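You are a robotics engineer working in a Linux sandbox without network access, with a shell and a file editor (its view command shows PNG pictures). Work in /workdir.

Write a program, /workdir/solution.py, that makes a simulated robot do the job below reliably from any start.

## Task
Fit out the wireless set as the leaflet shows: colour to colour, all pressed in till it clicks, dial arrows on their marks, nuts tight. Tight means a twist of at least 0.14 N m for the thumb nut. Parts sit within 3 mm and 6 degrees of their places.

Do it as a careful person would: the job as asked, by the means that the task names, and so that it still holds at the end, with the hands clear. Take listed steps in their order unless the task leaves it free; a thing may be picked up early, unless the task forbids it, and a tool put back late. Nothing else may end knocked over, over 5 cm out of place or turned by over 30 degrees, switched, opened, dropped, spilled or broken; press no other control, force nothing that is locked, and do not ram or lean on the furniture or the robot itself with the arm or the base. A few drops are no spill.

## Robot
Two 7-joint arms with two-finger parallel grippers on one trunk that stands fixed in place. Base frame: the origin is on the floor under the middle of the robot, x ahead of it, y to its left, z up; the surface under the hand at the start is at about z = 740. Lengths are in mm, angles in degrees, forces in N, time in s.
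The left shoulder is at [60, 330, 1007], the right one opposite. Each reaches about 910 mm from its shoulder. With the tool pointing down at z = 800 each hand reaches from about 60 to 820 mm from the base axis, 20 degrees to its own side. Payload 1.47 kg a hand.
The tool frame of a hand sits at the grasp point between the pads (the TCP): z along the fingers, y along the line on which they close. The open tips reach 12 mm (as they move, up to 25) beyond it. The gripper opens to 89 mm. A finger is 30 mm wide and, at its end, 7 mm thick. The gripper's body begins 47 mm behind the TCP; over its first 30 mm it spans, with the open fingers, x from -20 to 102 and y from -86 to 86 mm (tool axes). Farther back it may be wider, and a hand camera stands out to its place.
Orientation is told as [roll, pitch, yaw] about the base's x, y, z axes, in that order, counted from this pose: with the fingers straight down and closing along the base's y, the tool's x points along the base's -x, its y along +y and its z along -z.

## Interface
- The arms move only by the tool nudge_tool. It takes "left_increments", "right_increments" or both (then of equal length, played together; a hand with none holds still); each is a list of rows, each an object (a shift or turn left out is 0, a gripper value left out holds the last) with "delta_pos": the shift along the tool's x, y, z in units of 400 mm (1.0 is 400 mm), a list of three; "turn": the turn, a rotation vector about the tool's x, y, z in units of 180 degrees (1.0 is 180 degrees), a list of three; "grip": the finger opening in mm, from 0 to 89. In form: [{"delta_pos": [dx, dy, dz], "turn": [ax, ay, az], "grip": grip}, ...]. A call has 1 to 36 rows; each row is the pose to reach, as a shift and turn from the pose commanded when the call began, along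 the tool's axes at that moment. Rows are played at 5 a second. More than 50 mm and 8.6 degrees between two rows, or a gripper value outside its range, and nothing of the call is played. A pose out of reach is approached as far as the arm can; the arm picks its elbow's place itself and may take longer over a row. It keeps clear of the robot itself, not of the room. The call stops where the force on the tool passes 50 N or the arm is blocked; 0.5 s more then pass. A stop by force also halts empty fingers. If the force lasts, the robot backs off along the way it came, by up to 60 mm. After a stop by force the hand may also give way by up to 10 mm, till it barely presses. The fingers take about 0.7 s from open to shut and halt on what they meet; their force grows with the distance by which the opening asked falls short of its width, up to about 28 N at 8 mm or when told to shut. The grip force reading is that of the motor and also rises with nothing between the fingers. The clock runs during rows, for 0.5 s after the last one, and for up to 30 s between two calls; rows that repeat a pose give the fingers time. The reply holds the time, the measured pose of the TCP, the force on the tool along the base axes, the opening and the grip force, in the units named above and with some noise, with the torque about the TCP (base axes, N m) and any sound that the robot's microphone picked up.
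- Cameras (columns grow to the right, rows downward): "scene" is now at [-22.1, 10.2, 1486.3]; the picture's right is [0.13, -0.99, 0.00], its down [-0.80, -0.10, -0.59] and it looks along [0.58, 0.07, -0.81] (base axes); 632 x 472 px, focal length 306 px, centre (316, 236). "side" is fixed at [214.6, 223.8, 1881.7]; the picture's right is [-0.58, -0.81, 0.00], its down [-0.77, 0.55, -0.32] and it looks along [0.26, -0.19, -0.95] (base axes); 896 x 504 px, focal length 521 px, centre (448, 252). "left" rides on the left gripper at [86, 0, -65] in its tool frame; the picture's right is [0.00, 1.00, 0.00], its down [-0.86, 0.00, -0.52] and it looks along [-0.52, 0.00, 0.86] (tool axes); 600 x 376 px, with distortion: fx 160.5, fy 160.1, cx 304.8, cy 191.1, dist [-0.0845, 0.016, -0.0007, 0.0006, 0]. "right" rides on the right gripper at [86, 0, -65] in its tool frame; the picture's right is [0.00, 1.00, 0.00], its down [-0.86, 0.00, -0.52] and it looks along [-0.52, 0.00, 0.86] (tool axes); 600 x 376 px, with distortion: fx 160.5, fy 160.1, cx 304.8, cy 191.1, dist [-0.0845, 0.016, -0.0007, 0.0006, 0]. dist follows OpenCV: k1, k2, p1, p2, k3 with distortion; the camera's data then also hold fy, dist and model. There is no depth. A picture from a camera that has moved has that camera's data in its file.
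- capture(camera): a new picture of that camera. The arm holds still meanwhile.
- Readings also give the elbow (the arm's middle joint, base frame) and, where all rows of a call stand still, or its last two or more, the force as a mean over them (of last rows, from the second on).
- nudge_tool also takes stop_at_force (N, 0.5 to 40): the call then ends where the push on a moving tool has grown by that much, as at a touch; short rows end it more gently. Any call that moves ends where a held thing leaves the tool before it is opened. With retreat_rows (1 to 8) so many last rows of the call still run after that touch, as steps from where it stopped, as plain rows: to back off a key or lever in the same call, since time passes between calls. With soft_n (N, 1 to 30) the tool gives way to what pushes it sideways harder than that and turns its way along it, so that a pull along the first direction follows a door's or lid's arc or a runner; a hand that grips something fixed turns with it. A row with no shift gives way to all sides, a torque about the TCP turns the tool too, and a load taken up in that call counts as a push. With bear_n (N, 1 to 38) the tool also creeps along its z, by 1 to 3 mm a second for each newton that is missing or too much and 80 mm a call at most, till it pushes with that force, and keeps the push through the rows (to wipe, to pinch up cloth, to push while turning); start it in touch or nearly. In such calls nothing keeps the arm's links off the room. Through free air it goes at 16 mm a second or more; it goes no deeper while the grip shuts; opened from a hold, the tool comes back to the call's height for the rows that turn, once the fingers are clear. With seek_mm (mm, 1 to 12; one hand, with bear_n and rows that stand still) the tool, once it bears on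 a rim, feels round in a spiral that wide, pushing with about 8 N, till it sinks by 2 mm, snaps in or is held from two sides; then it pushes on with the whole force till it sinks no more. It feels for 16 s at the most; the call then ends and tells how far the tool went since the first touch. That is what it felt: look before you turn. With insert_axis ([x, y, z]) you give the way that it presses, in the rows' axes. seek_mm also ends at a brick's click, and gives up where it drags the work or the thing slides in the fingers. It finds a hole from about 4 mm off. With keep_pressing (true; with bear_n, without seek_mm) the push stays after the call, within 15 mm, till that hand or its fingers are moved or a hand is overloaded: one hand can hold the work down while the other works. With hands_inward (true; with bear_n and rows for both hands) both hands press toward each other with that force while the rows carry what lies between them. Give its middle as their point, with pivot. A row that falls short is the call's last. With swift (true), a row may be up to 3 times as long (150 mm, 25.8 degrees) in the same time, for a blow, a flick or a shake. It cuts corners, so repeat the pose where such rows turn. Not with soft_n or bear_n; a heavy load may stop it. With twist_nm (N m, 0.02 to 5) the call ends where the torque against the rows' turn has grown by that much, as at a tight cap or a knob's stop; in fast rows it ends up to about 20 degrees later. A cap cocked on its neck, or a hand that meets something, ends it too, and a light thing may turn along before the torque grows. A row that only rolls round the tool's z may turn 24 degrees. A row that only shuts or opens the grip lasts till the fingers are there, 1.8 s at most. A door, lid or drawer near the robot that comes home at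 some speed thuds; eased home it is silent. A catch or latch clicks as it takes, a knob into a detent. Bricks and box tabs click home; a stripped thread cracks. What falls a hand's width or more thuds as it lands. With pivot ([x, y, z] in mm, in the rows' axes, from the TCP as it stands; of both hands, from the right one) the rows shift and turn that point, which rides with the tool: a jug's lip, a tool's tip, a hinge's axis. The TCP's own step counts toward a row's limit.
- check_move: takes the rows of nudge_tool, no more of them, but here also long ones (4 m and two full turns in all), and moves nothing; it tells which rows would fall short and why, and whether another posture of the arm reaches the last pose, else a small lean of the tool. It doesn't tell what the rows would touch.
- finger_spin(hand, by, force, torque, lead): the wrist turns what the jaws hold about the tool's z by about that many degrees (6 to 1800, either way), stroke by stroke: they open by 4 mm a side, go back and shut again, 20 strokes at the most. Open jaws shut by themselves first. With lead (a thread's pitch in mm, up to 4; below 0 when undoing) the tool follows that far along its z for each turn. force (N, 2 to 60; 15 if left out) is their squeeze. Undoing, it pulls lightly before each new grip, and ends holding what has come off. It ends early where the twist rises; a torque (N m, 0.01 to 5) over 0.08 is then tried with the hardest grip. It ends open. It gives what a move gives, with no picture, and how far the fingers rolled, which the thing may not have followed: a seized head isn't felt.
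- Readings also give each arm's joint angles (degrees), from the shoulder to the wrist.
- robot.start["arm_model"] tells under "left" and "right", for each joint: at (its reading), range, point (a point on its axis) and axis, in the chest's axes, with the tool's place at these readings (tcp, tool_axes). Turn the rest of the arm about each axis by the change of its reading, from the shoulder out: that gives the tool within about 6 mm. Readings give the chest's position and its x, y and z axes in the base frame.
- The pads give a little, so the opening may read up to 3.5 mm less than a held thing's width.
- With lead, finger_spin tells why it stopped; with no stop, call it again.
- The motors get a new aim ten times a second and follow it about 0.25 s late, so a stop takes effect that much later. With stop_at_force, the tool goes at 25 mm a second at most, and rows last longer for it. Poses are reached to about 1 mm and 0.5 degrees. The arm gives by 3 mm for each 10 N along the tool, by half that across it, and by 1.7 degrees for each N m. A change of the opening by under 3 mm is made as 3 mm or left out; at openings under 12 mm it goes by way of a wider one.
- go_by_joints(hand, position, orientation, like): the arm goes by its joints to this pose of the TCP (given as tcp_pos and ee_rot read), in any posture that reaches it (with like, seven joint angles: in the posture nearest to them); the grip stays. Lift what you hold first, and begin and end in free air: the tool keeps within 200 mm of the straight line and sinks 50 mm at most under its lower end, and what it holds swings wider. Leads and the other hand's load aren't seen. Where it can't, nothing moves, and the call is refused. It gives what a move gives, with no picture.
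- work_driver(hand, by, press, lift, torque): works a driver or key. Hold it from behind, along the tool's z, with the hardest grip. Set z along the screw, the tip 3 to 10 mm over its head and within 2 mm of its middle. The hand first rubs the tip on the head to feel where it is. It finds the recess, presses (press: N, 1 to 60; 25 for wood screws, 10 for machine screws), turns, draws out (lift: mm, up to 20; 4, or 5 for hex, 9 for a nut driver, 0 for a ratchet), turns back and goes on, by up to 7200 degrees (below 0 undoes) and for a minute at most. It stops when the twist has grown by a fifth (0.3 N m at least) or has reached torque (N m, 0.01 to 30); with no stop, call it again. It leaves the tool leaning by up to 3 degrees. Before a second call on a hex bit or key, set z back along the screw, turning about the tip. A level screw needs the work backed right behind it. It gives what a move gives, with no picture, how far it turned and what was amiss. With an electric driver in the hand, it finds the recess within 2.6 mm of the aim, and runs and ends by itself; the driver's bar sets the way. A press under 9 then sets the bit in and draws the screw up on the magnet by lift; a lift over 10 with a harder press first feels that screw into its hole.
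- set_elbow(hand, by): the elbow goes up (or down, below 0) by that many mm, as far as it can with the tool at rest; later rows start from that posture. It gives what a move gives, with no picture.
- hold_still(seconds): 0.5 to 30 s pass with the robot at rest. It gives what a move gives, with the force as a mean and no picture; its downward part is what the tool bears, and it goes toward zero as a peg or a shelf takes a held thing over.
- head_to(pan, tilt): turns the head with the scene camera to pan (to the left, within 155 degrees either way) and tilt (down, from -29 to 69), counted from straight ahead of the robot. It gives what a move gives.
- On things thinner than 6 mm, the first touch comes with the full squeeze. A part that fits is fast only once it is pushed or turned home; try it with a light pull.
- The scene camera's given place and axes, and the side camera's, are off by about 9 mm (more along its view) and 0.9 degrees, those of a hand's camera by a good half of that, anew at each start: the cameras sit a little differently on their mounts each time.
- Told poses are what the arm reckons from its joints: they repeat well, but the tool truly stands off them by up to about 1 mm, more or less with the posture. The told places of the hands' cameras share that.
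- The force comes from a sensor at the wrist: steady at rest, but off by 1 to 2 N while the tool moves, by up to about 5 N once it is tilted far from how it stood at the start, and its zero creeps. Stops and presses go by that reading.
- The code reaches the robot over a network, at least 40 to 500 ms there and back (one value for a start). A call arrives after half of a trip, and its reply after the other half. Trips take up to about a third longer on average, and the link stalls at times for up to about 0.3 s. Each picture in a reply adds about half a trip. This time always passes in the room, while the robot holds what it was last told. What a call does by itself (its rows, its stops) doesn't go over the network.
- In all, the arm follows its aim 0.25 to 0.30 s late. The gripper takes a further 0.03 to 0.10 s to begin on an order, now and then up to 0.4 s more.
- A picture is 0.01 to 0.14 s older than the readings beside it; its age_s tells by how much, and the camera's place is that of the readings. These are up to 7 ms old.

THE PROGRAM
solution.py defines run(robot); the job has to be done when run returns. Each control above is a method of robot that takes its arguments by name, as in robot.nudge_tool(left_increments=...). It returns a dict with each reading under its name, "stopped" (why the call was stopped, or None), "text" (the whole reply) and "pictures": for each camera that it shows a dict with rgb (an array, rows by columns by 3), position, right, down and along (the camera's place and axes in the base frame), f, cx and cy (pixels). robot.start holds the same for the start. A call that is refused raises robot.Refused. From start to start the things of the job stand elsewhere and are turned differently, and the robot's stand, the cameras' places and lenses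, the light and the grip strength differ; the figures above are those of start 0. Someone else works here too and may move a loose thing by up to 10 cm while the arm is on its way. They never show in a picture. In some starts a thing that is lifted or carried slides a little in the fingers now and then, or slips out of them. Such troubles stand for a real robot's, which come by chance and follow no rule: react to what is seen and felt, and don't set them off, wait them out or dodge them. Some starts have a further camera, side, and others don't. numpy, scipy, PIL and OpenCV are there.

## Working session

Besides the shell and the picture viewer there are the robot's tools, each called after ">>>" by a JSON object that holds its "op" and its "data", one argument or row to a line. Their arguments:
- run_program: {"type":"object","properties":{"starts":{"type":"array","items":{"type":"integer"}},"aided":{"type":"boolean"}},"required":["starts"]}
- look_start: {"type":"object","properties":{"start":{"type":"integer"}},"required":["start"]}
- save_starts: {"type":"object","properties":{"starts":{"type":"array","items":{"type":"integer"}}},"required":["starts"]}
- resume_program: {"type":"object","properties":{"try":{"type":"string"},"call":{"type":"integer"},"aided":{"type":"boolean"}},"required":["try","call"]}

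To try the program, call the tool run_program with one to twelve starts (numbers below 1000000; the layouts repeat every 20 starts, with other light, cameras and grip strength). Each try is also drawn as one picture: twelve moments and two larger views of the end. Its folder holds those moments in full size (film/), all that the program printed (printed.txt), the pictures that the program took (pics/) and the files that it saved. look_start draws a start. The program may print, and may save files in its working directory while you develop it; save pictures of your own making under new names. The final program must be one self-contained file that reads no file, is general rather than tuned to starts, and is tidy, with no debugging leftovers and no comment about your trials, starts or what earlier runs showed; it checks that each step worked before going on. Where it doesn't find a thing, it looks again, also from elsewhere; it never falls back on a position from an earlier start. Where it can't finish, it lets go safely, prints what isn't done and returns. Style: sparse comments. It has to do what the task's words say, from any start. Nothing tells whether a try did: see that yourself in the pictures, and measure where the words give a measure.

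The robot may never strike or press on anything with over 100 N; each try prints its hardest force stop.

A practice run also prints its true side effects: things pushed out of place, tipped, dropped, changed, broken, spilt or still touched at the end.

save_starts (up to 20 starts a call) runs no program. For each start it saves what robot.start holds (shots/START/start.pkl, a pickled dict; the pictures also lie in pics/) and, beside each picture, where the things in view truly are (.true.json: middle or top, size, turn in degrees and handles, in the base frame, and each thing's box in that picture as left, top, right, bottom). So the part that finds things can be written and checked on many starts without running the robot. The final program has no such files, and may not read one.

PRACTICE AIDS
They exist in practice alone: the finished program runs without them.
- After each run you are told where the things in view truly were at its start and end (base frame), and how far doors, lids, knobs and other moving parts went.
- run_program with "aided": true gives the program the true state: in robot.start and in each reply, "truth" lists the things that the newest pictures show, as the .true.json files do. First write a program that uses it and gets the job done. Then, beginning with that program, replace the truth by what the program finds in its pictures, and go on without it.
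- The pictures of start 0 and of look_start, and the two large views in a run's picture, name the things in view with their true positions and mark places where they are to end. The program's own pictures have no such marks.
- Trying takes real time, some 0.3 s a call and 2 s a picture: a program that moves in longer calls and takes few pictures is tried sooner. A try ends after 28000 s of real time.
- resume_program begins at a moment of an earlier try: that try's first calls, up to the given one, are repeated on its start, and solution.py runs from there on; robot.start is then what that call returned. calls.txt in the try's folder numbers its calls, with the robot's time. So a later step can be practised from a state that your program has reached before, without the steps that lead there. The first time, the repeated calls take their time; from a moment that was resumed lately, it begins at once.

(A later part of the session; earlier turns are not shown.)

```bash
cd /workdir && cat src/a_geom.py src/b_kin.py src/c_view.py dev/base.py dev/exlib.py dev/ex4.py
```

```text
"""Fit out the wireless set: link, nuts, cartridge, knobs, dials, plugs, coils, valves."""
import itertools
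from dataclasses import dataclass, field

import cv2
import numpy as np
from scipy import ndimage
from scipy.optimize import least_squares
from scipy.spatial.transform import Rotation

X, Y, Z = np.eye(3)
HANDS = ("left", "right")
TOOL_DOWN = np.diag([-1.0, 1.0, -1.0])


# ---------------------------------------------------------------- geometry

def unit(v):
    v = np.asarray(v, float)
    return v / np.maximum(np.linalg.norm(v, axis=-1, keepdims=True), 1e-12)


def dot(a, b):
    return np.sum(np.multiply(a, b), axis=-1)


def wrap(degrees, period=360.0):
    return (degrees + period / 2) % period - period / 2


def spin(axis, degrees):
    """Rotation matrices about unit axes; both arguments broadcast."""
    axis, angle = np.asarray(axis, float), np.radians(degrees)[..., None, None]
    cross = np.cross(np.eye(3), axis[..., None, :])
    return np.eye(3) + np.sin(angle) * cross + (1 - np.cos(angle)) * (cross @ cross)


def turned(rot, v):
    return np.einsum("...ij,...j->...i", rot, v)


def angle_about(axis, a, b):
    return np.degrees(np.arctan2(dot(axis, np.cross(a, b)), dot(a, b) - dot(axis, a) * dot(axis, b)))


def angle_between(a, b):
    return np.degrees(np.arccos(np.clip(dot(unit(a), unit(b)), -1, 1)))


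def align(a, b):
    """The least rotation that takes direction a to direction b."""
    return spin(unit(np.cross(a, b) + 1e-9 * X), angle_between(a, b))


def pose(rot=None, pos=(0, 0, 0)):
    rot, pos = np.eye(3) if rot is None else np.asarray(rot), np.asarray(pos, float)
    out = np.zeros(np.broadcast_shapes(rot.shape[:-2], pos.shape[:-1]) + (4, 4))
    out[..., :3, :3], out[..., :3, 3], out[..., 3, 3] = rot, pos, 1
    return out


def inverse(frame):
    back = np.swapaxes(frame[..., :3, :3], -1, -2)
    return pose(back, -turned(back, frame[..., :3, 3]))


def carry(frame, points):
    return np.asarray(points) @ np.swapaxes(frame[..., :3, :3], -1, -2) + frame[..., None, :3, 3]


def shifted(frame, shift):
    return pose(frame[..., :3, :3], frame[..., :3, 3] + shift)


def twist(six):
    """A pose from a shift (mm) and a rotation vector (degrees)."""
    return pose(Rotation.from_rotvec(six[3:], degrees=True).as_matrix(), six[:3])


def untwist(frame):
    return np.r_[frame[:3, 3], Rotation.from_matrix(frame[:3, :3]).as_rotvec(degrees=True)]


def between(a, b, share):
    return a @ twist(untwist(inverse(a) @ b) * share)


def from_angles(angles):
    return Rotation.from_euler("xyz", angles, degrees=True).as_matrix() @ TOOL_DOWN


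def to_angles(rot):
    m = rot @ TOOL_DOWN
    yaw = np.degrees(np.arctan2(m[1, 0], m[0, 0]))
    m = spin(Z, -yaw) @ m
    return [float(np.degrees(np.arctan2(-m[1, 2], m[1, 1]))), float(np.degrees(np.arctan2(-m[2, 0], m[0, 0]))), float(yaw)]


# ---------------------------------------------------------------- arm kinematics

class Kinematics:
    """Forward and closed-form inverse kinematics of a 7-joint arm with a ball shoulder."""

    def __init__(self, model, chest):
        points, axes, frame = [], [], chest
        for point, axis, at in zip(model["point"], unit(model["axis"]), model["at"]):
            points.append(carry(frame, [point])[0])
            axes.append(frame[:3, :3] @ axis)
            frame = frame @ self.hinge(np.array(point), axis, -at)
        self.points, self.axes = np.array(points), np.array(axes)
        self.tool = frame @ pose(Rotation.from_matrix(np.array(model["tool_axes"]).T).as_matrix(), model["tcp"])
        self.low, self.high = np.array(model["range"], float).T
        self.shoulder = self.points[0]

    @staticmethod
    def hinge(point, axis, degrees):
        rot = spin(axis, degrees)
        return pose(rot, point - rot @ point)

    def forward(self, q):
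        """Tool poses and the seven joints' places for joint angles q[..., 7]."""
        q, frame, places = np.asarray(q, float), np.eye(4), []
        for k in range(7):
            frame = frame @ self.hinge(self.points[k], self.axes[k], q[..., k])
            places.append(turned(frame[..., :3, :3], self.points[k]) + frame[..., :3, 3])
        return frame @ self.tool, np.stack(places, axis=-2)

    def postures(self, tools, step=10.0):
        """All postures for tool poses [n, 4, 4], the last joint sampled: pose index, angles, slack in reach."""
        w, p = self.axes, self.points
        rolls = np.arange(self.low[6] + 5, self.high[6] - 4, step)
        rest = (tools @ inverse(self.tool))[:, None] @ self.hinge(p[6], w[6], -rolls)
        reach = turned(rest[..., :3, :3], p[4]) + rest[..., :3, 3] - self.shoulder
        upper, fore = self.shoulder - p[3], p[4] - p[3]
        a, b, span = np.linalg.norm(upper), np.linalg.norm(fore), np.linalg.norm(reach, axis=-1)
        index, k = np.nonzero((span < a + b - 1) & (span > 150))
        rest, reach, span, q7 = rest[index, k, :3, :3], reach[index, k], span[index, k], rolls[k]
        middle, folded = (self.low + self.high) / 2, angle_about(w[3], fore, upper)
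        q4 = folded + np.sign(wrap(middle[3] - folded)) * np.degrees(np.arccos((a * a + b * b - span ** 2) / (2 * a * b)))
        bend, line, axis6 = spin(w[3], q4), unit(reach), rest @ w[5]
        base = align(bend @ fore - upper, line)
        axis5 = turned(base, bend @ w[4])
        along = dot(axis5, line) * dot(axis6, line)
        c, s = dot(axis5, axis6) - along, dot(np.cross(line, axis5), axis6)
        ratio = -along / np.maximum(np.hypot(c, s), 1e-9)
        found = []
        for side, lean in itertools.product((1, -1), (1, -1)):
            ball = spin(line, np.degrees(np.arctan2(s, c) + side * np.arccos(np.clip(ratio, -1, 1)))) @ base
            q2 = lean * angle_between(ball @ w[2], w[2])
            tip = spin(w[1], q2)
            q1 = angle_about(w[0], tip @ w[2], ball @ w[2])
            q3 = angle_about(w[2], w[1], turned(np.swapaxes(spin(w[0], q1) @ tip, 1, 2), ball @ w[1]))
            wrist = np.swapaxes(ball @ bend, 1, 2) @ rest
            q5 = angle_about(w[4], w[5], wrist @ w[5])
            q6 = angle_about(w[5], w[4], turned(spin(w[4], -q5), wrist @ w[4]))
            q = wrap(np.c_[q1, q2, q3, q4, q5, q6, q7] - middle) + middle
            good = (np.abs(ratio) <= 1) & (self.margin(q) > 0)
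            found.append((index[good], q[good], (a + b - span)[good]))
        return [np.concatenate(column) for column in zip(*found)]

    def margin(self, q):
        return np.min(np.minimum(q - self.low, self.high - q), axis=-1)


# ---------------------------------------------------------------- cameras

class View:
    """One picture; `mounts` holds each camera's estimated error in its own axes."""

    def __init__(self, camera, picture, mounts, tool=None, width=None):
        axes = np.column_stack([picture["right"], picture["down"], picture["along"]])
        self.told = pose(Rotation.from_matrix(axes).as_matrix(), picture["position"])
        self.camera, self.mounts, self.tool, self.width = camera, mounts, tool, width
        self.rgb = np.asarray(picture["rgb"])
        self.image = self.rgb.astype(np.float32)
        self.focus = np.array([picture["f"], picture.get("fy", picture["f"])], float)
        self.centre = np.array([picture["cx"], picture["cy"]], float) - 0.5
        self.lens = np.array(picture.get("dist", np.zeros(5)), float)

    @property
    def frame(self):
        return self.told @ self.mounts[self.camera]

    @property
    def eye(self):
        return self.frame[:3, 3]

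    def project(self, points, frame=None):
        frame = self.frame if frame is None else frame
        local = (np.asarray(points) - frame[:3, 3]) @ frame[:3, :3]
        depth = np.maximum(local[..., 2], 1e-3)
        x, y = np.clip(local[..., 0] / depth, -5, 5), np.clip(local[..., 1] / depth, -5, 5)
        k1, k2, p1, p2, k3 = self.lens
        r2 = x * x + y * y
        gain = 1 + r2 * (k1 + r2 * (k2 + r2 * k3))
        u = x * gain + 2 * p1 * x * y + p2 * (r2 + 2 * x * x)
        v = y * gain + 2 * p2 * x * y + p1 * (r2 + 2 * y * y)
        return np.stack([u, v], axis=-1) * self.focus + self.centre

    def rays(self, pixels):
        pixels = np.asarray(pixels, float)
        flat = ((pixels - self.centre) / self.focus).reshape(-1, 1, 2)
        flat = cv2.undistortPointsIter(flat, np.eye(3), self.lens, None, None, (cv2.TERM_CRITERIA_COUNT, 20, 0))
        return unit(np.c_[flat[:, 0], np.ones(len(flat))] @ self.frame[:3, :3].T).reshape(pixels.shape[:-1] + (3,))

    def on_level(self, pixels, z):
        rays = self.rays(pixels)
        return self.eye + rays * ((z - self.eye[2]) / np.minimum(rays[..., 2], -1e-3))[..., None]

    def sample(self, pixels, layer=None):
        """Bilinear values of the picture, or of a layer of its size, at pixels[..., 2]."""
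        layer = self.image if layer is None else layer
        flat = np.asarray(pixels, np.float32).reshape(-1, 2)
        grid = np.resize(flat, (len(flat) // 1024 + 1, 1024, 2))
        values = cv2.remap(layer, grid, None, cv2.INTER_LINEAR, borderMode=cv2.BORDER_REPLICATE)
        return values.reshape(-1, *layer.shape[2:])[:len(flat)].reshape(np.shape(pixels)[:-1] + layer.shape[2:])

import pickle,glob,time,sys,json,os
for _f in sorted(glob.glob('/workdir/src/*.py')):
    exec(compile(open(_f).read(),_f,'exec'))
np.set_printoptions(precision=2,suppress=True,linewidth=170)
def new_mounts(): return {c:np.eye(4) for c in ('left','right','scene','side')}
def load(f,mounts):
    p=pickle.load(open(f,'rb')); c=p['cam']; l=p['last']
    tool=pose(from_angles(l[c+'_ee_rot']),l[c+'_tcp_pos']) if c in HANDS else None
    v=View(c,p,mounts,tool,l.get(c+'_grip_width')); v.file=f; v.raw=p
    return v
def ortho(v,F,x0,x1,y0,y1,z,s):
    xs,ys=np.meshgrid(np.arange(x0,x1,1/s),np.arange(y1,y0,-1/s))
    P=carry(F,np.stack([xs,ys,xs*0+z],-1).reshape(-1,3)).reshape(xs.shape+(3,))
    return v.sample(v.project(P))
def save(f,rgb): cv2.imwrite(f,np.clip(rgb,0,255).astype(np.uint8)[...,::-1])
def tile(ims,cols):
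    H=max(i.shape[0] for i in ims); W=max(i.shape[1] for i in ims)
    ims=[cv2.copyMakeBorder(np.ascontiguousarray(i),0,H-i.shape[0],0,W-i.shape[1],cv2.BORDER_CONSTANT) for i in ims]
    while len(ims)%cols: ims.append(ims[0]*0)
    return np.vstack([np.hstack(ims[r:r+cols]) for r in range(0,len(ims),cols)])

import pickle, time
np.set_printoptions(precision=2,suppress=True,linewidth=170)
CAM=pose(np.array([[0,1,0],[-.8551,0,-.5184],[-.5184,0,.8551]]).T,[86,0,-65])
LOG=open('log.txt','w')
def log(*a): print(*a,file=LOG,flush=True)
class B:
    def __init__(s,robot):
        s.r=robot; s.last=robot.start; d=robot.start; s.n=0
        m=d.get('arm_model') or pickle.load(open('/workdir/shots/0/start.pkl','rb'))['arm_model']
        s.K={h:Kinematics(m[h],pose(np.array(d['chest axes']).T,d['chest position'])) for h in HANDS}
    def T(s,h): return pose(from_angles(s.last[h+'_ee_rot']),s.last[h+'_tcp_pos'])
    def q(s,h): return np.array(s.last[h+'_joint angles'])
    def call(s,name,h,**kw):
        t=time.time()
        try: r=getattr(s.r,name)(**kw)
        except s.r.Refused as e:
            log('REFUSED',name,e); return None
        s.last=r
        extra=[l for l in r['text'].split('\n') if not l.startswith(('left_','right_','time','chest','head pan')) and 'joints allow' not in l]
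        log(' ',name,h,'t=%.1f'%r['time'],r[h+'_tcp_pos'],r[h+'_ee_rot'],'F',r[h+'_contact_force'],'M',r[h+'_wrist_torque'],'g',r[h+'_grip_width'],r[h+'_grasp_force'],'|',r['stopped'],extra,'%.1fs'%(time.time()-t))
        return r
    def best(s,h,Ts):
        Ts=np.array(Ts).reshape(-1,4,4); K=s.K[h]
        i,q,sl=K.postures(Ts,4.0)
        if not len(i): return None,None
        _,pl=K.forward(q)
        c=-pl[:,3,2]/50+np.sum((np.maximum(0,25-np.minimum(q-K.low,K.high-q))/10)**2,1)+np.abs(q-s.q(h)).sum(1)/200+(np.maximum(0,20-sl)/8)**2+(pl[:,4,2]<900)*50
        k=np.argmin(c); return Ts[i[k]],q[k]
    def joints(s,h,T,q=None):
        if q is None: T,q=s.best(h,T)
        if q is None: log('no IK'); return None
        r=s.call('go_by_joints',h,hand=h,position=list(map(float,T[:3,3])),orientation=to_angles(T[:3,:3]),like=list(map(float,q)))
        log('    want',T[:3,3],np.array(to_angles(T[:3,:3])),q,'got',s.q(h))
        return r
    def rows(s,h,T,grip=None,step=45,ang=8,hold=0):
        d=untwist(inverse(s.T(h))@T)
        n=int(max(1,np.ceil(np.linalg.norm(d[:3])/step),np.ceil(np.linalg.norm(d[3:])/ang)))
        n=min(n,36-hold)
        rows=[dict(delta_pos=list(map(float,d[:3]*k/n/400)),turn=list(map(float,d[3:]*k/n/180))) for k in list(range(1,n+1))+[n]*hold]
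        if grip is not None:
            for r in rows: r['grip']=float(grip)
        return rows
    def move(s,h,T,grip=None,step=45,ang=8,hold=0,**kw):
        r=s.call('nudge_tool',h,**{h+'_increments':s.rows(h,T,grip,step,ang,hold)},**kw)
        log('    err',untwist(inverse(T)@s.T(h)),kw or '')
        return r
    def grip(s,h,w,n=1): return s.call('nudge_tool',h,**{h+'_increments':[dict(grip=float(w))]*n})
    def still(s,h,n=3,**kw): return s.call('nudge_tool',h,**{h+'_increments':[dict(delta_pos=[0,0,0])]*n},**kw)
    def shot(s,c,name=None):
        r=s.r.capture(camera=c)
        p=dict(r['pictures'][c]); p['cam']=c; p['truth']=r.get('truth')
        p['last']={k:v for k,v in s.last.items() if k not in('pictures','truth')}
        pickle.dump(p,open(f'shot_{s.n:03d}_{name or c}.pkl','wb')); s.n+=1
        return p
    def up(s,h,z=1000):
        T=s.T(h)
        if T[2,3]<z-5: s.move(h,shifted(T,[0,0,z-T[2,3]]))
    def via(s,h,T,z=960,**kw):
        s.up(h,z)
        Th=shifted(T,[0,0,max(0,z-T[2,3])])
        if s.joints(h,Th) is None: return None
        return s.move(h,T,**kw)
    def view(s,h,target,dist,yaw,down,name,direct=False):
        R=from_angles([0,down-58.77,yaw]); T=pose(R,np.array(target,float)-R@CAM[:3,2]*dist-R@CAM[:3,3])
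        if direct: r=s.move(h,T,hold=4)
        else: r=s.via(h,T,hold=4)
        if r: return s.shot(h,name)
import os
def claim(n=20):
    for k in range(n):
        try: os.close(os.open(f'/tmp/claim_{k}',os.O_CREAT|os.O_EXCL)); log('EXP',k,time.strftime('%X')); return k
        except FileExistsError: pass
F=pose(spin(Z,89.65),[507.9,53.2,0])
def W(*p): return carry(F,[p])[0]
def down(p,yaw=0,pitch=0): return pose(spin(Z,yaw)@from_angles([0,pitch,0]),p)
def fetch(b,h,T,w0,w1,lift=60):
    b.via(h,shifted(T,-40*T[:3,2]),grip=w0,z=900); b.move(h,T,stop_at_force=8); b.grip(h,w1); b.still(h); b.shot(h,'grasped')
    b.move(h,shifted(b.T(h),[0,0,8]),step=2);b.move(h,shifted(b.T(h),[0,0,lift])); b.still(h); b.shot(h,'held')
def over(b,h,T,gap=20):
    b.via(h,shifted(T,[0,0,gap]),z=920,hold=2); b.move(h,shifted(T,[0,0,gap]),hold=2); b.shot(h,'over')
def leave(b,h,w,name):
    b.shot(h,name); b.grip(h,w); b.move(h,shifted(b.T(h),-45*b.T(h)[:3,2]),hold=2); b.shot(h,name)
def eye_pose(eye,yaw,pitch):
    R=spin(Z,yaw)@from_angles([0,pitch,0]); return pose(R,np.array(eye,float)-R@CAM[:3,3])
def both(b,TL,TR,hold=2):
    n=max(len(b.rows(h,T)) for h,T in zip(HANDS,(TL,TR)))
    kw={}
    for h,T in zip(HANDS,(TL,TR)):
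        d=untwist(inverse(b.T(h))@T)
        kw[h+'_increments']=[dict(delta_pos=list(map(float,d[:3]*k/n/400)),turn=list(map(float,d[3:]*k/n/180))) for k in list(range(1,n+1))+[n]*hold]
    b.call('nudge_tool','left',**kw)
    for h,T in zip(HANDS,(TL,TR)): log('    err',untwist(inverse(T)@b.T(h)),b.q(h))
def run(robot):
    b=B(robot); tr={t['name']:t for t in robot.start['truth']}
    cx,cy,_=tr['wireless case']['centre']; wall=tr['green coil']['centre'][0]+45
    both(b,pose(TOOL_DOWN,[400,380,1090]),pose(TOOL_DOWN,[400,-280,1090]))
    for h in HANDS: b.shot(h,'over')
    b.joints('left',eye_pose([560,420,1160],180,20)); b.joints('right',eye_pose([560,-260,1160],180,20))
    for c in HANDS+('scene',): b.shot(c,'over')
    for h,s in (('left',1),('right',-1)):
        tg=np.array([cx-20,cy+s*80,818.])
        for yaw,dn in ((-s*100,60),(-s*140,85),(180,50),(s*130,85),(s*90,75)):
            R=from_angles([0,dn-58.77,yaw]); T=pose(R,tg-R@CAM[:3,2]*195-R@CAM[:3,3])
            if (T@CAM)[0,3]>wall-45: T[0,3]-=(T@CAM)[0,3]-wall+45
            if yaw==-s*100: b.joints(h,shifted(T,[0,0,50]))
            b.move(h,T,hold=2); b.shot(h,'cal')
        b.move(h,eye_pose([min(cx+150,wall-45),cy+(470 if s>0 else -120),975],180,15)) if s<0 else b.joints(h,eye_pose([min(cx+150,wall-45),cy+470,985],180,15))
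    xs=np.linspace(wall-45,wall-345,4)
    for j,(yl,yr) in enumerate(((470,-90),(280,-280),(90,-470))):
        for x in (xs if j%2==0 else xs[::-1]):
            both(b,eye_pose([x,cy+yl,965],180,15),eye_pose([x,cy+yr,965],180,15))
            for h in HANDS: b.shot(h,'low')
```

```bash
cd /workdir && cat src/a_geom.py src/b_kin.py dev/exlib.py dev/ex4.py > solution.py; cat dev/t2.py; cat dev/t3.py; cat show.py; df -h . | tail -1; du -sh runs/*
```

```text
exec(open('dev/base.py').read())
M=new_mounts()
V=[load(f,M) for f in sorted(glob.glob('runs/004_start0/shot_*case.pkl'))]
F=pose(spin(Z,90),[508,53,0])
fm=np.zeros((376,600),np.uint8)
poly=np.array([(238,218),(250,245),(230,295),(205,376),(40,376),(145,275),(210,216)])
cv2.fillPoly(fm,[poly,poly*[-1,1]+[606,0]],1); fm[330:]=1; fm[:22]=1; fm[:,:6]=1; fm[:,-6:]=1
fm=fm.astype(np.float32)
xy=dict(v0=(-135,78),v1=(-45,78),v2=(45,78),v3=(135,78),g0=(-155,15),g1=(-155,-5),r0=(-94,15),r1=(-94,-5),c0=(-33,15),c1=(-33,-5),
 p0=(-165,-78),p1=(-130,-78),p2=(-95,-78),s0=(-43,-78),s1=(27,-78),s2=(103,-78),s3=(170,-78),n0=(90,4.5),n1=(160,4),w0=(-180,105),w1=(180,105),w2=(-180,-105),w3=(180,-105))
grp=lambda k:{'g':'c','r':'c'}.get(k[0],k[0])
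# circles: group, z, r ; occluder r, top
circ=dict(vb=['v',820,24],vt=['v',838,17.3],vi=['v',838,14],cb=['c',820,9],ct=['c',831,5.7],pb=['p',820,11],pt=['p',831,5.7],sb=['s',820,8],nb=['n',827,8],wb=['w',820,3])
occ=dict(v=(17.5,838),c=(5.7,831),p=(5.7,831),s=(3.5,838),n=(3.5,844))
ang=np.radians(np.arange(0,360,10)); U=np.c_[np.cos(ang),np.sin(ang),0*ang]
keys=list(xy); ck=list(circ)
th=np.r_[np.zeros(12),np.array([xy[k] for k in keys],float).ravel(),np.array([circ[c][1:] for c in ck],float).ravel(),0,0]
S=[(keys.index(k),ck.index(c),a) for k in keys for c in ck if circ[c][0]==grp(k) for a in range(36)]
S=np.array(S)
def pts(th,dr=0):
    XY=th[12:12+2*len(keys)].reshape(-1,2); ZR=th[12+2*len(keys):-2].reshape(-1,2)
    return carry(F,np.c_[XY[S[:,0]],ZR[S[:,1],0]]+U[S[:,2]]*(ZR[S[:,1],1:2]+dr))
sign=np.array([-1 if c=='vi' else 1 for c in ck])[S[:,1]]
def setm(th): M['left']=twist(th[:6]); M['right']=twist(th[6:12])
th0=th.copy()
for it,rng in enumerate([8,6,5,4,3,2.5,2,2,2]):
    setm(th); P=pts(th); obs=[]
    XY=carry(F,np.c_[th[12:12+2*len(keys)].reshape(-1,2),np.zeros(len(keys))])
    Tn=np.cross(Z,U[S[:,2]]@F[:3,:3].T)
    for v in V:
        uv=v.project(P); t=unit(v.project(P+0.1*Tn)-uv); n=np.c_[t[:,1],-t[:,0]]
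        n*=np.sign(dot(n,v.project(pts(th,0.1))-uv))[:,None]*sign[:,None]
        ok=(uv>5).all(1)&(uv<[594,370]).all(1)&(v.sample(uv,fm)<.1)&(np.linalg.norm(P-v.eye,axis=1)<260)
        for i,k in enumerate(keys):
            if grp(k) not in occ: continue
            r,top=occ[grp(k)]
            d=v.eye-P; tmax=np.clip((top-P[:,2])/d[:,2],0,1)
            tt=np.clip(dot(XY[i,:2]-P[:,:2],d[:,:2])/dot(d[:,:2],d[:,:2]),0,tmax)
            hit=(np.linalg.norm(P[:,:2]+d[:,:2]*tt[:,None]-XY[i,:2],axis=1)<r+1.5)&(top-P[:,2]>6)
            ok&=~hit
        top=np.isin(S[:,1],[ck.index(c) for c in('vt','ct','pt','nb')])
        far=dot(U[S[:,2]]@F[:3,:3].T,unit(v.eye-P))<0.1
        ok&=~top|far
        ok&=~((S[:,1]==ck.index('vi'))&~far&False)
        if it<3: ok&=np.isin(S[:,1],[ck.index(c) for c in('vb','cb','pb','sb')])
        s=np.arange(-rng-1,rng+1.01,.25)
        prof=v.sample(uv[:,None]+n[:,None]*s[None,:,None])
        g=prof[:,:-8]-prof[:,8:]; g=np.linalg.norm(g,axis=2)*(g.max(2)>-g.min(2))
        g=ndimage.gaussian_filter1d(g,1.5,axis=1); j=g.argmax(1); ok&=(j>0)&(j<g.shape[1]-1)&(g.max(1)>30)
        j=np.clip(j,1,g.shape[1]-2); ii=np.arange(len(j)); a,b_,c=g[ii,j-1],g[ii,j],g[ii,j+1]
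        off=s[4:-4][j]+.25*.5*(a-c)/np.minimum(a-2*b_+c,-1e-6)
        obs.append((v,np.nonzero(ok)[0],(uv+n*off[:,None])[ok],n[ok]))
    def res(t):
        setm(t); P=pts(t)
        r=[dot(v.project(P[i])-u,n)+t[-1 if v.camera=='left' else -2] for v,i,u,n in obs]
        return np.concatenate(r+[(t-th0)*(0.02 if it>2 else 0.3)])
    sol=least_squares(res,th,loss='cauchy',f_scale=max(.3,rng/5),max_nfev=12); th=sol.x
    print(it,len(sol.fun),np.median(np.abs(sol.fun)),th[:12],th[-2:])
for k,v in zip(keys,th[12:12+2*len(keys)].reshape(-1,2)): print(k,v,end='; ')
print()
for k,v in zip(ck,th[12+2*len(keys):-2].reshape(-1,2)): print(k,v,end='; ')
setm(th); pickle.dump(M,open('dev/m0.pkl','wb'))
for v,i,u,n in obs:
    r=dot(v.project(pts(th)[i])-u,n); w=np.abs(r)<1
    print(v.camera[0],np.linalg.lstsq(np.c_[n[w],np.ones(w.sum())],r[w],rcond=None)[0],end=' ')
ims=[]
for v in (V[0],V[2],V[12],V[16]):
    im=cv2.resize(v.rgb,None,fx=3,fy=3,interpolation=cv2.INTER_CUBIC)
    for u in v.project(pts(th)): cv2.circle(im,tuple(int(x) for x in (u+.5)*3),1,(0,255,0),-1)
    ims.append(im[200:800,450:1350])
save('v/a.png',tile(ims,2))
exec(open('dev/base.py').read())
M=pickle.load(open('dev/m0.pkl','rb'))
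V={int(os.path.basename(f)[5:8]):load(f,M) for f in sorted(glob.glob('runs/004_start0/shot_*.pkl'))}
def face(v,c,R,s=8,up=Z,grid=5):
    # virtual pinhole looking at c, scale s px/mm at c
    c=np.array(c,float); d=unit(c-v.eye); r=unit(np.cross(d,up)); u=np.cross(r,d)
    xs,ys=np.meshgrid(np.arange(-R[0],R[0],1/s),np.arange(R[1],-R[1],-1/s))
    uv=v.project(c+xs[...,None]*r+ys[...,None]*u).astype(np.float32)
    im=cv2.remap(v.rgb,uv,None,cv2.INTER_CUBIC); im=(255*(im/255.)**.75).astype(np.uint8)
    for x in np.arange(-100,101,grid):
        for y in np.arange(-100,101,grid):
            if abs(x)<R[0] and abs(y)<R[1]: cv2.circle(im,(int((x+R[0])*s),int((R[1]-y)*s)),2 if x==0 or y==0 else 1,(0,255,0),-1)
    cv2.putText(im,'%s el%.0f d%.0f'%(os.path.basename(v.file)[5:8],np.degrees(np.arcsin(-d[2])),np.linalg.norm(c-v.eye)),(3,14),0,.5,(255,0,255),2)
    return im
F=pose(spin(Z,89.65),[507.9,53.2,0])
def W(*p): return carry(F,[p])[0]
if __name__=='__main__' and len(sys.argv)==1:
    ims=[face(V[i],W(*c),(22,22)) for i,c in [(20,(90,5,830)),(20,(160,5,830)),(20,(25,-75,828)),(20,(2,5,826)),(25,(48,5,826)),(18,(48,5,826)),(25,(100,-75,828)),(2,(-95,5,828)),(2,(-45,78,832)),(18,(135,78,832))]]
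    ims+=[face(V[i],c,(22,22)) for i,c in [(30,(365,408,747)),(14,(356,-215,751)),(31,(512,601,747)),(32,(512,601,747)),(32,(439,574,747))]]
    save('v/a.png',tile(ims,5))
import sys,pickle,cv2,numpy as np
# show.py out scale cols file[:x0,y0,x1,y1][:r] ...
out,sc,cols=sys.argv[1],float(sys.argv[2]),int(sys.argv[3])
ims=[]
for a in sys.argv[4:]:
    parts=a.split(':'); f=sorted(__import__("glob").glob(parts[0]))[0]
    im=pickle.load(open(f,'rb'))['rgb'][...,::-1] if f.endswith('.pkl') else cv2.imread(f)
    for p in parts[1:]:
        if p=='r': im=im[::-1,::-1]
        elif p[0]=='g': im=(255*(im/255.)**float(p[1:])).astype(np.uint8)
        else:
            x0,y0,x1,y1=map(int,p.split(',')); im=im[y0:y1,x0:x1]
    ims.append(cv2.resize(np.ascontiguousarray(im),None,fx=sc,fy=sc,interpolation=cv2.INTER_CUBIC))
H=max(i.shape[0] for i in ims); W=max(i.shape[1] for i in ims)
ims=[cv2.copyMakeBorder(i,0,H-i.shape[0],0,W-i.shape[1],cv2.BORDER_CONSTANT) for i in ims]
while len(ims)%cols: ims.append(ims[0]*0)
cv2.imwrite(out,np.vstack([np.hstack(ims[r:r+cols]) for r in range(0,len(ims),cols)]))
/dev/vda        252G  1.7G   80G   3% /
7.6M	runs/002_start0
23M	runs/003_start0
40M	runs/004_start0
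20M	runs/005_start0
27M	runs/005_start20
25M	runs/005_start40
47M	runs/006_start102
47M	runs/006_start114
```

>>> {"op": "run_program", "data": {
  "starts": [100,101,103,104,105,106,107,108,109],
  "aided": true
}}

```text
start 100: the program ran to its end; ended at 88 s after 68 calls; force stops 0; side effects: none; picture: runs/007_start100/film.png
truly, at the start (base frame, mm): wireless case middle [508.0, 53.0, 792.0], turned 90.0 degrees; copper link middle [440.0, -250.0, 766.0], turned -90.0 degrees; thumb nut middle [365.0, 408.0, 747.0], turned 150.0 degrees; thumb nut middle [611.0, 492.0, 763.0], turned -133.0 degrees; resistor cartridge middle [504.0, -305.0, 766.0], turned -90.0 degrees; small knob middle [356.0, -215.0, 751.0], turned -126.0 degrees; small knob middle [366.0, -330.0, 751.0], turned 70.0 degrees; tuning dial middle [578.0, -248.0, 767.0], turned 24.0 degrees; tuning dial middle [511.0, -394.0, 751.0], turned 64.0 degrees; red plug middle [512.0, 601.0, 747.0], turned 6.0 degrees; yellow plug middle [439.0, 574.0, 747.0], turned 122.0 degrees; green coil middle [680.0, -250.0, 792.0], turned -90.0 degrees; red coil middle [680.0, -312.0, 788.0], turned -90.0 degrees; cream coil middle [714.0, 98.0, 749.0], turned 29.0 degrees; silver valve middle [594.0, 405.0, 775.0], turned -72.0 degrees; blue valve middle [558.0, 276.0, 759.0], turned -88.0 degrees
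truly, at the end (base frame, mm): wireless case middle [508.0, 53.0, 792.0], turned 90.0 degrees; copper link middle [440.0, -250.0, 766.0], turned -90.0 degrees; thumb nut middle [365.0, 408.0, 747.0], turned 150.0 degrees; thumb nut middle [611.0, 492.0, 763.0], turned -133.0 degrees; resistor cartridge middle [504.0, -305.0, 766.0], turned -90.0 degrees; small knob middle [356.0, -215.0, 751.0], turned -126.0 degrees; small knob middle [366.0, -330.0, 751.0], turned 70.0 degrees; tuning dial middle [578.0, -248.0, 767.0], turned 24.0 degrees; tuning dial middle [511.0, -394.0, 751.0], turned 64.0 degrees; red plug middle [512.0, 601.0, 747.0], turned 6.0 degrees; yellow plug middle [439.0, 574.0, 747.0], turned 122.0 degrees; green coil middle [680.0, -250.0, 792.0], turned -90.0 degrees; red coil middle [680.0, -312.0, 788.0], turned -90.0 degrees; cream coil middle [714.0, 98.0, 749.0], turned 29.0 degrees; silver valve middle [594.0, 405.0, 775.0], turned -72.0 degrees; blue valve middle [558.0, 276.0, 759.0], turned -88.0 degrees

start 101: the program ran to its end; ended at 92 s after 68 calls; force stops 0; side effects: none; picture: runs/007_start101/film.png
truly, at the start (base frame, mm): wireless case middle [545.0, 130.0, 792.0], turned -90.0 degrees; copper link middle [390.0, -200.0, 766.0], turned -90.0 degrees; thumb nut middle [570.0, 607.0, 747.0], turned 147.0 degrees; thumb nut middle [481.0, 353.0, 750.0], turned 107.0 degrees; resistor cartridge middle [454.0, -255.0, 766.0], turned -90.0 degrees; small knob middle [513.0, -83.0, 752.0], turned -114.0 degrees; small knob middle [644.0, -90.0, 751.0], turned 115.0 degrees; tuning dial middle [359.0, -78.0, 760.0], turned 88.0 degrees; tuning dial middle [602.0, -326.0, 759.0], turned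 112.0 degrees; red plug middle [312.0, 334.0, 747.0], turned -178.0 degrees; yellow plug middle [329.0, 163.0, 747.0], turned -94.0 degrees; blue plug middle [352.0, 277.0, 747.0], turned -100.0 degrees; green coil middle [630.0, -200.0, 792.0], turned -90.0 degrees; red coil middle [630.0, -262.0, 788.0], turned -90.0 degrees; cream coil middle [375.0, -352.0, 749.0], turned 85.0 degrees; silver valve middle [489.0, 604.0, 759.0], turned 34.0 degrees
truly, at the end (base frame, mm): wireless case middle [545.0, 130.0, 792.0], turned -90.0 degrees; copper link middle [390.0, -200.0, 766.0], turned -90.0 degrees; thumb nut middle [570.0, 607.0, 747.0], turned 147.0 degrees; thumb nut middle [481.0, 353.0, 750.0], turned 107.0 degrees; resistor cartridge middle [454.0, -255.0, 766.0], turned -90.0 degrees; small knob middle [513.0, -83.0, 752.0], turned -114.0 degrees; small knob middle [644.0, -90.0, 751.0], turned 115.0 degrees; tuning dial middle [359.0, -78.0, 760.0], turned 88.0 degrees; tuning dial middle [602.0, -326.0, 759.0], turned 112.0 degrees; red plug middle [312.0, 334.0, 747.0], turned -178.0 degrees; yellow plug middle [329.0, 163.0, 747.0], turned -94.0 degrees; blue plug middle [352.0, 277.0, 747.0], turned -100.0 degrees; green coil middle [630.0, -200.0, 792.0], turned -90.0 degrees; red coil middle [630.0, -262.0, 788.0], turned -90.0 degrees; cream coil middle [375.0, -352.0, 749.0], turned 85.0 degrees; silver valve middle [489.0, 604.0, 759.0], turned 34.0 degrees

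start 103: the program ran to its end; ended at 64 s after 67 calls; force stops 0; side effects: none; picture: runs/007_start103/film.png
truly, at the start (base frame, mm): wireless case middle [643.0, 165.0, 792.0], turned -87.0 degrees; copper link middle [490.0, -150.0, 766.0], turned -90.0 degrees; thumb nut middle [676.0, 417.0, 763.0], turned -9.0 degrees; thumb nut middle [462.0, 227.0, 747.0], turned 51.0 degrees; resistor cartridge middle [553.0, -205.0, 766.0], turned -90.0 degrees; small knob middle [424.0, -12.0, 751.0], turned -48.0 degrees; small knob middle [516.0, -281.0, 751.0], turned 157.0 degrees; tuning dial middle [626.0, -164.0, 767.0], turned -62.0 degrees; tuning dial middle [681.0, -275.0, 759.0], turned -104.0 degrees; red plug middle [436.0, 517.0, 747.0], turned 162.0 degrees; yellow plug middle [419.0, 468.0, 747.0], turned -151.0 degrees; blue plug middle [434.0, 314.0, 747.0], turned -124.0 degrees; green coil middle [730.0, -150.0, 792.0], turned -90.0 degrees; red coil middle [730.0, -212.0, 788.0], turned -90.0 degrees; cream coil middle [577.0, -300.0, 749.0], turned -91.0 degrees; silver valve middle [496.0, 438.0, 775.0], turned 108.0 degrees
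truly, at the end (base frame, mm): wireless case middle [643.0, 165.0, 792.0], turned -87.0 degrees; copper link middle [490.0, -150.0, 766.0], turned -90.0 degrees; thumb nut middle [676.0, 417.0, 763.0], turned -9.0 degrees; thumb nut middle [462.0, 227.0, 747.0], turned 51.0 degrees; resistor cartridge middle [553.0, -205.0, 766.0], turned -90.0 degrees; small knob middle [424.0, -12.0, 751.0], turned -48.0 degrees; small knob middle [516.0, -281.0, 751.0], turned 157.0 degrees; tuning dial middle [626.0, -164.0, 767.0], turned -62.0 degrees; tuning dial middle [681.0, -275.0, 759.0], turned -104.0 degrees; red plug middle [436.0, 517.0, 747.0], turned 162.0 degrees; yellow plug middle [419.0, 468.0, 747.0], turned -151.0 degrees; blue plug middle [434.0, 314.0, 747.0], turned -124.0 degrees; green coil middle [730.0, -150.0, 792.0], turned -90.0 degrees; red coil middle [730.0, -212.0, 788.0], turned -90.0 degrees; cream coil middle [577.0, -300.0, 749.0], turned -91.0 degrees; silver valve middle [496.0, 438.0, 775.0], turned 108.0 degrees

start 104: the program ran to its end; ended at 101 s after 68 calls; force stops 0; side effects: none; picture: runs/007_start104/film.png
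truly, at the start (base frame, mm): wireless case middle [595.0, 130.0, 792.0], turned -90.0 degrees; copper link middle [443.0, -199.0, 766.0], turned -88.0 degrees; thumb nut middle [543.0, 612.0, 747.0], turned -96.0 degrees; thumb nut middle [486.0, 602.0, 747.0], turned 7.0 degrees; resistor cartridge middle [508.0, -252.0, 766.0], turned -88.0 degrees; small knob middle [457.0, -51.0, 751.0], turned -168.0 degrees; small knob middle [675.0, -120.0, 767.0], turned 149.0 degrees; tuning dial middle [568.0, -123.0, 767.0], turned -160.0 degrees; tuning dial middle [589.0, -242.0, 767.0], turned -38.0 degrees; red plug middle [434.0, 308.0, 747.0], turned 173.0 degrees; yellow plug middle [396.0, 339.0, 747.0], turned -118.0 degrees; blue plug middle [392.0, 298.0, 747.0], turned 80.0 degrees; green coil middle [683.0, -191.0, 792.0], turned -88.0 degrees; red coil middle [685.0, -253.0, 788.0], turned -88.0 degrees; cream coil middle [697.0, -361.0, 749.0], turned -9.0 degrees; silver valve middle [656.0, 606.0, 759.0], turned -95.0 degrees
truly, at the end (base frame, mm): wireless case middle [595.0, 130.0, 792.0], turned -90.0 degrees; copper link middle [443.0, -199.0, 766.0], turned -88.0 degrees; thumb nut middle [543.0, 612.0, 747.0], turned -96.0 degrees; thumb nut middle [486.0, 602.0, 747.0], turned 7.0 degrees; resistor cartridge middle [508.0, -252.0, 766.0], turned -88.0 degrees; small knob middle [457.0, -51.0, 751.0], turned -168.0 degrees; small knob middle [675.0, -120.0, 767.0], turned 149.0 degrees; tuning dial middle [568.0, -123.0, 767.0], turned -160.0 degrees; tuning dial middle [589.0, -242.0, 767.0], turned -38.0 degrees; red plug middle [434.0, 308.0, 747.0], turned 173.0 degrees; yellow plug middle [396.0, 339.0, 747.0], turned -118.0 degrees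; blue plug middle [392.0, 298.0, 747.0], turned 80.0 degrees; green coil middle [683.0, -191.0, 792.0], turned -88.0 degrees; red coil middle [685.0, -253.0, 788.0], turned -88.0 degrees; cream coil middle [697.0, -361.0, 749.0], turned -9.0 degrees; silver valve middle [656.0, 606.0, 759.0], turned -95.0 degrees

start 105: the program ran to its end; ended at 86 s after 68 calls; force stops 0; side effects: none; picture: runs/007_start105/film.png
truly, at the start (base frame, mm): wireless case middle [645.0, 130.0, 792.0], turned -90.0 degrees; copper link middle [499.0, -204.0, 766.0], turned -86.0 degrees; thumb nut middle [411.0, 403.0, 747.0], turned 59.0 degrees; thumb nut middle [415.0, 491.0, 747.0], turned 107.0 degrees; resistor cartridge middle [566.0, -255.0, 766.0], turned -86.0 degrees; small knob middle [685.0, -109.0, 767.0], turned -102.0 degrees; small knob middle [621.0, -349.0, 751.0], turned 1.0 degrees; tuning dial middle [629.0, -232.0, 767.0], turned -75.0 degrees; tuning dial middle [474.0, -12.0, 751.0], turned 169.0 degrees; red plug middle [465.0, 157.0, 747.0], turned -96.0 degrees; yellow plug middle [465.0, 353.0, 747.0], turned -131.0 degrees; blue plug middle [458.0, 294.0, 747.0], turned 124.0 degrees; green coil middle [739.0, -187.0, 792.0], turned -86.0 degrees; red coil middle [743.0, -249.0, 788.0], turned -86.0 degrees; cream coil middle [431.0, -222.0, 749.0], turned 90.0 degrees; silver valve middle [573.0, 589.0, 759.0], turned 124.0 degrees
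truly, at the end (base frame, mm): wireless case middle [645.0, 130.0, 792.0], turned -90.0 degrees; copper link middle [499.0, -204.0, 766.0], turned -86.0 degrees; thumb nut middle [411.0, 403.0, 747.0], turned 59.0 degrees; thumb nut middle [415.0, 491.0, 747.0], turned 107.0 degrees; resistor cartridge middle [566.0, -255.0, 766.0], turned -86.0 degrees; small knob middle [685.0, -109.0, 767.0], turned -102.0 degrees; small knob middle [621.0, -349.0, 751.0], turned 1.0 degrees; tuning dial middle [629.0, -232.0, 767.0], turned -75.0 degrees; tuning dial middle [474.0, -12.0, 751.0], turned 169.0 degrees; red plug middle [465.0, 157.0, 747.0], turned -96.0 degrees; yellow plug middle [465.0, 353.0, 747.0], turned -131.0 degrees; blue plug middle [458.0, 294.0, 747.0], turned 124.0 degrees; green coil middle [739.0, -187.0, 792.0], turned -86.0 degrees; red coil middle [743.0, -249.0, 788.0], turned -86.0 degrees; cream coil middle [431.0, -222.0, 749.0], turned 90.0 degrees; silver valve middle [573.0, 589.0, 759.0], turned 124.0 degrees

start 106: the program ran to its end; ended at 66 s after 68 calls; force stops 0; side effects: none; picture: runs/007_start106/film.png
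truly, at the start (base frame, mm): wireless case middle [487.0, 92.0, 792.0], turned 88.0 degrees; copper link middle [388.0, -271.0, 766.0], turned -91.0 degrees; thumb nut middle [365.0, 458.0, 763.0], turned -121.0 degrees; thumb nut middle [313.0, 162.0, 747.0], turned 85.0 degrees; resistor cartridge middle [451.0, -327.0, 766.0], turned -91.0 degrees; small knob middle [622.0, -384.0, 751.0], turned -94.0 degrees; small knob middle [452.0, -397.0, 752.0], turned -11.0 degrees; tuning dial middle [534.0, -225.0, 767.0], turned -126.0 degrees; tuning dial middle [540.0, -409.0, 751.0], turned -114.0 degrees; red plug middle [487.0, 554.0, 747.0], turned 61.0 degrees; yellow plug middle [668.0, 76.0, 747.0], turned -77.0 degrees; blue plug middle [312.0, 374.0, 747.0], turned -168.0 degrees; green coil middle [628.0, -274.0, 792.0], turned -91.0 degrees; red coil middle [627.0, -336.0, 788.0], turned -91.0 degrees; cream coil middle [668.0, -121.0, 749.0], turned -59.0 degrees; silver valve middle [404.0, 545.0, 759.0], turned -73.0 degrees
truly, at the end (base frame, mm): wireless case middle [487.0, 92.0, 792.0], turned 88.0 degrees; copper link middle [388.0, -271.0, 766.0], turned -91.0 degrees; thumb nut middle [365.0, 458.0, 763.0], turned -121.0 degrees; thumb nut middle [313.0, 162.0, 747.0], turned 85.0 degrees; resistor cartridge middle [451.0, -327.0, 766.0], turned -91.0 degrees; small knob middle [622.0, -384.0, 751.0], turned -94.0 degrees; small knob middle [452.0, -397.0, 752.0], turned -11.0 degrees; tuning dial middle [534.0, -225.0, 767.0], turned -126.0 degrees; tuning dial middle [540.0, -409.0, 751.0], turned -114.0 degrees; red plug middle [487.0, 554.0, 747.0], turned 61.0 degrees; yellow plug middle [668.0, 76.0, 747.0], turned -77.0 degrees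; blue plug middle [312.0, 374.0, 747.0], turned -168.0 degrees; green coil middle [628.0, -274.0, 792.0], turned -91.0 degrees; red coil middle [627.0, -336.0, 788.0], turned -91.0 degrees; cream coil middle [668.0, -121.0, 749.0], turned -59.0 degrees; silver valve middle [404.0, 545.0, 759.0], turned -73.0 degrees

start 107: the program ran to its end; ended at 101 s after 68 calls; force stops 0; side effects: none; picture: runs/007_start107/film.png
truly, at the start (base frame, mm): wireless case middle [495.0, 230.0, 792.0], turned -90.0 degrees; copper link middle [326.0, -90.0, 766.0], turned -92.0 degrees; thumb nut middle [332.0, 268.0, 747.0], turned 100.0 degrees; thumb nut middle [267.0, 347.0, 747.0], turned 120.0 degrees; resistor cartridge middle [388.0, -147.0, 766.0], turned -92.0 degrees; small knob middle [310.0, 77.0, 751.0], turned 80.0 degrees; small knob middle [409.0, -228.0, 751.0], turned -24.0 degrees; tuning dial middle [412.0, -31.0, 767.0], turned 17.0 degrees; tuning dial middle [291.0, -200.0, 762.0], turned -133.0 degrees; red plug middle [326.0, 193.0, 747.0], turned -59.0 degrees; yellow plug middle [607.0, 434.0, 747.0], turned 81.0 degrees; blue plug middle [620.0, 679.0, 747.0], turned -159.0 degrees; green coil middle [566.0, -97.0, 792.0], turned -92.0 degrees; red coil middle [564.0, -159.0, 788.0], turned -92.0 degrees; cream coil middle [568.0, -35.0, 784.0], turned -92.0 degrees; silver valve middle [322.0, 672.0, 766.0], turned 124.0 degrees
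truly, at the end (base frame, mm): wireless case middle [495.0, 230.0, 792.0], turned -90.0 degrees; copper link middle [326.0, -90.0, 766.0], turned -92.0 degrees; thumb nut middle [332.0, 268.0, 747.0], turned 100.0 degrees; thumb nut middle [267.0, 347.0, 747.0], turned 120.0 degrees; resistor cartridge middle [388.0, -147.0, 766.0], turned -92.0 degrees; small knob middle [310.0, 77.0, 751.0], turned 80.0 degrees; small knob middle [409.0, -228.0, 751.0], turned -24.0 degrees; tuning dial middle [412.0, -31.0, 767.0], turned 17.0 degrees; tuning dial middle [291.0, -200.0, 762.0], turned -133.0 degrees; red plug middle [326.0, 193.0, 747.0], turned -59.0 degrees; yellow plug middle [607.0, 434.0, 747.0], turned 81.0 degrees; blue plug middle [620.0, 679.0, 747.0], turned -159.0 degrees; green coil middle [566.0, -97.0, 792.0], turned -92.0 degrees; red coil middle [564.0, -159.0, 788.0], turned -92.0 degrees; cream coil middle [568.0, -35.0, 784.0], turned -92.0 degrees; silver valve middle [322.0, 672.0, 766.0], turned 124.0 degrees

start 108: the program ran to its end; ended at 67 s after 68 calls; force stops 0; side effects: none; picture: runs/007_start108/film.png
truly, at the start (base frame, mm): wireless case middle [573.0, 51.0, 792.0], turned -89.0 degrees; copper link middle [402.0, -291.0, 766.0], turned -89.0 degrees; thumb nut middle [414.0, 175.0, 747.0], turned 80.0 degrees; thumb nut middle [633.0, 409.0, 763.0], turned 69.0 degrees; resistor cartridge middle [466.0, -345.0, 766.0], turned -89.0 degrees; small knob middle [372.0, -139.0, 751.0], turned -90.0 degrees; small knob middle [649.0, -438.0, 751.0], turned 92.0 degrees; tuning dial middle [478.0, -233.0, 767.0], turned -56.0 degrees; tuning dial middle [580.0, -443.0, 751.0], turned -27.0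 degrees; red plug middle [413.0, 244.0, 747.0], turned 8.0 degrees; yellow plug middle [392.0, 92.0, 747.0], turned -121.0 degrees; blue plug middle [454.0, 480.0, 747.0], turned 147.0 degrees; green coil middle [642.0, -287.0, 792.0], turned -89.0 degrees; red coil middle [643.0, -349.0, 788.0], turned -89.0 degrees; cream coil middle [641.0, -225.0, 784.0], turned -89.0 degrees; silver valve middle [539.0, 497.0, 759.0], turned 44.0 degrees
truly, at the end (base frame, mm): wireless case middle [573.0, 51.0, 792.0], turned -89.0 degrees; copper link middle [402.0, -291.0, 766.0], turned -89.0 degrees; thumb nut middle [414.0, 175.0, 747.0], turned 80.0 degrees; thumb nut middle [633.0, 409.0, 763.0], turned 69.0 degrees; resistor cartridge middle [466.0, -345.0, 766.0], turned -89.0 degrees; small knob middle [372.0, -139.0, 751.0], turned -90.0 degrees; small knob middle [649.0, -438.0, 751.0], turned 92.0 degrees; tuning dial middle [478.0, -233.0, 767.0], turned -56.0 degrees; tuning dial middle [580.0, -443.0, 751.0], turned -27.0 degrees; red plug middle [413.0, 244.0, 747.0], turned 8.0 degrees; yellow plug middle [392.0, 92.0, 747.0], turned -121.0 degrees; blue plug middle [454.0, 480.0, 747.0], turned 147.0 degrees; green coil middle [642.0, -287.0, 792.0], turned -89.0 degrees; red coil middle [643.0, -349.0, 788.0], turned -89.0 degrees; cream coil middle [641.0, -225.0, 784.0], turned -89.0 degrees; silver valve middle [539.0, 497.0, 759.0], turned 44.0 degrees

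start 109: the program ran to its end; ended at 83 s after 68 calls; force stops 0; side effects: none; picture: runs/007_start109/film.png
truly, at the start (base frame, mm): wireless case middle [578.0, 36.0, 792.0], turned -92.0 degrees; copper link middle [438.0, -295.0, 766.0], turned -91.0 degrees; thumb nut middle [424.0, 277.0, 763.0], turned 37.0 degrees; thumb nut middle [367.0, 372.0, 747.0], turned -120.0 degrees; resistor cartridge middle [501.0, -351.0, 766.0], turned -91.0 degrees; small knob middle [388.0, -212.0, 751.0], turned 12.0 degrees; small knob middle [379.0, -19.0, 751.0], turned -123.0 degrees; tuning dial middle [563.0, -235.0, 767.0], turned -90.0 degrees; tuning dial middle [684.0, -222.0, 767.0], turned 135.0 degrees; red plug middle [363.0, 286.0, 747.0], turned -134.0 degrees; yellow plug middle [579.0, 510.0, 747.0], turned 48.0 degrees; blue plug middle [520.0, 524.0, 747.0], turned -72.0 degrees; green coil middle [678.0, -298.0, 792.0], turned -91.0 degrees; red coil middle [678.0, -360.0, 788.0], turned -91.0 degrees; cream coil middle [694.0, -421.0, 749.0], turned -16.0 degrees; silver valve middle [486.0, 420.0, 775.0], turned -111.0 degrees
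truly, at the end (base frame, mm): wireless case middle [578.0, 36.0, 792.0], turned -92.0 degrees; copper link middle [438.0, -295.0, 766.0], turned -91.0 degrees; thumb nut middle [424.0, 277.0, 763.0], turned 37.0 degrees; thumb nut middle [367.0, 372.0, 747.0], turned -120.0 degrees; resistor cartridge middle [501.0, -351.0, 766.0], turned -91.0 degrees; small knob middle [388.0, -212.0, 751.0], turned 12.0 degrees; small knob middle [379.0, -19.0, 751.0], turned -123.0 degrees; tuning dial middle [563.0, -235.0, 767.0], turned -90.0 degrees; tuning dial middle [684.0, -222.0, 767.0], turned 135.0 degrees; red plug middle [363.0, 286.0, 747.0], turned -134.0 degrees; yellow plug middle [579.0, 510.0, 747.0], turned 48.0 degrees; blue plug middle [520.0, 524.0, 747.0], turned -72.0 degrees; green coil middle [678.0, -298.0, 792.0], turned -91.0 degrees; red coil middle [678.0, -360.0, 788.0], turned -91.0 degrees; cream coil middle [694.0, -421.0, 749.0], turned -16.0 degrees; silver valve middle [486.0, 420.0, 775.0], turned -111.0 degrees
```

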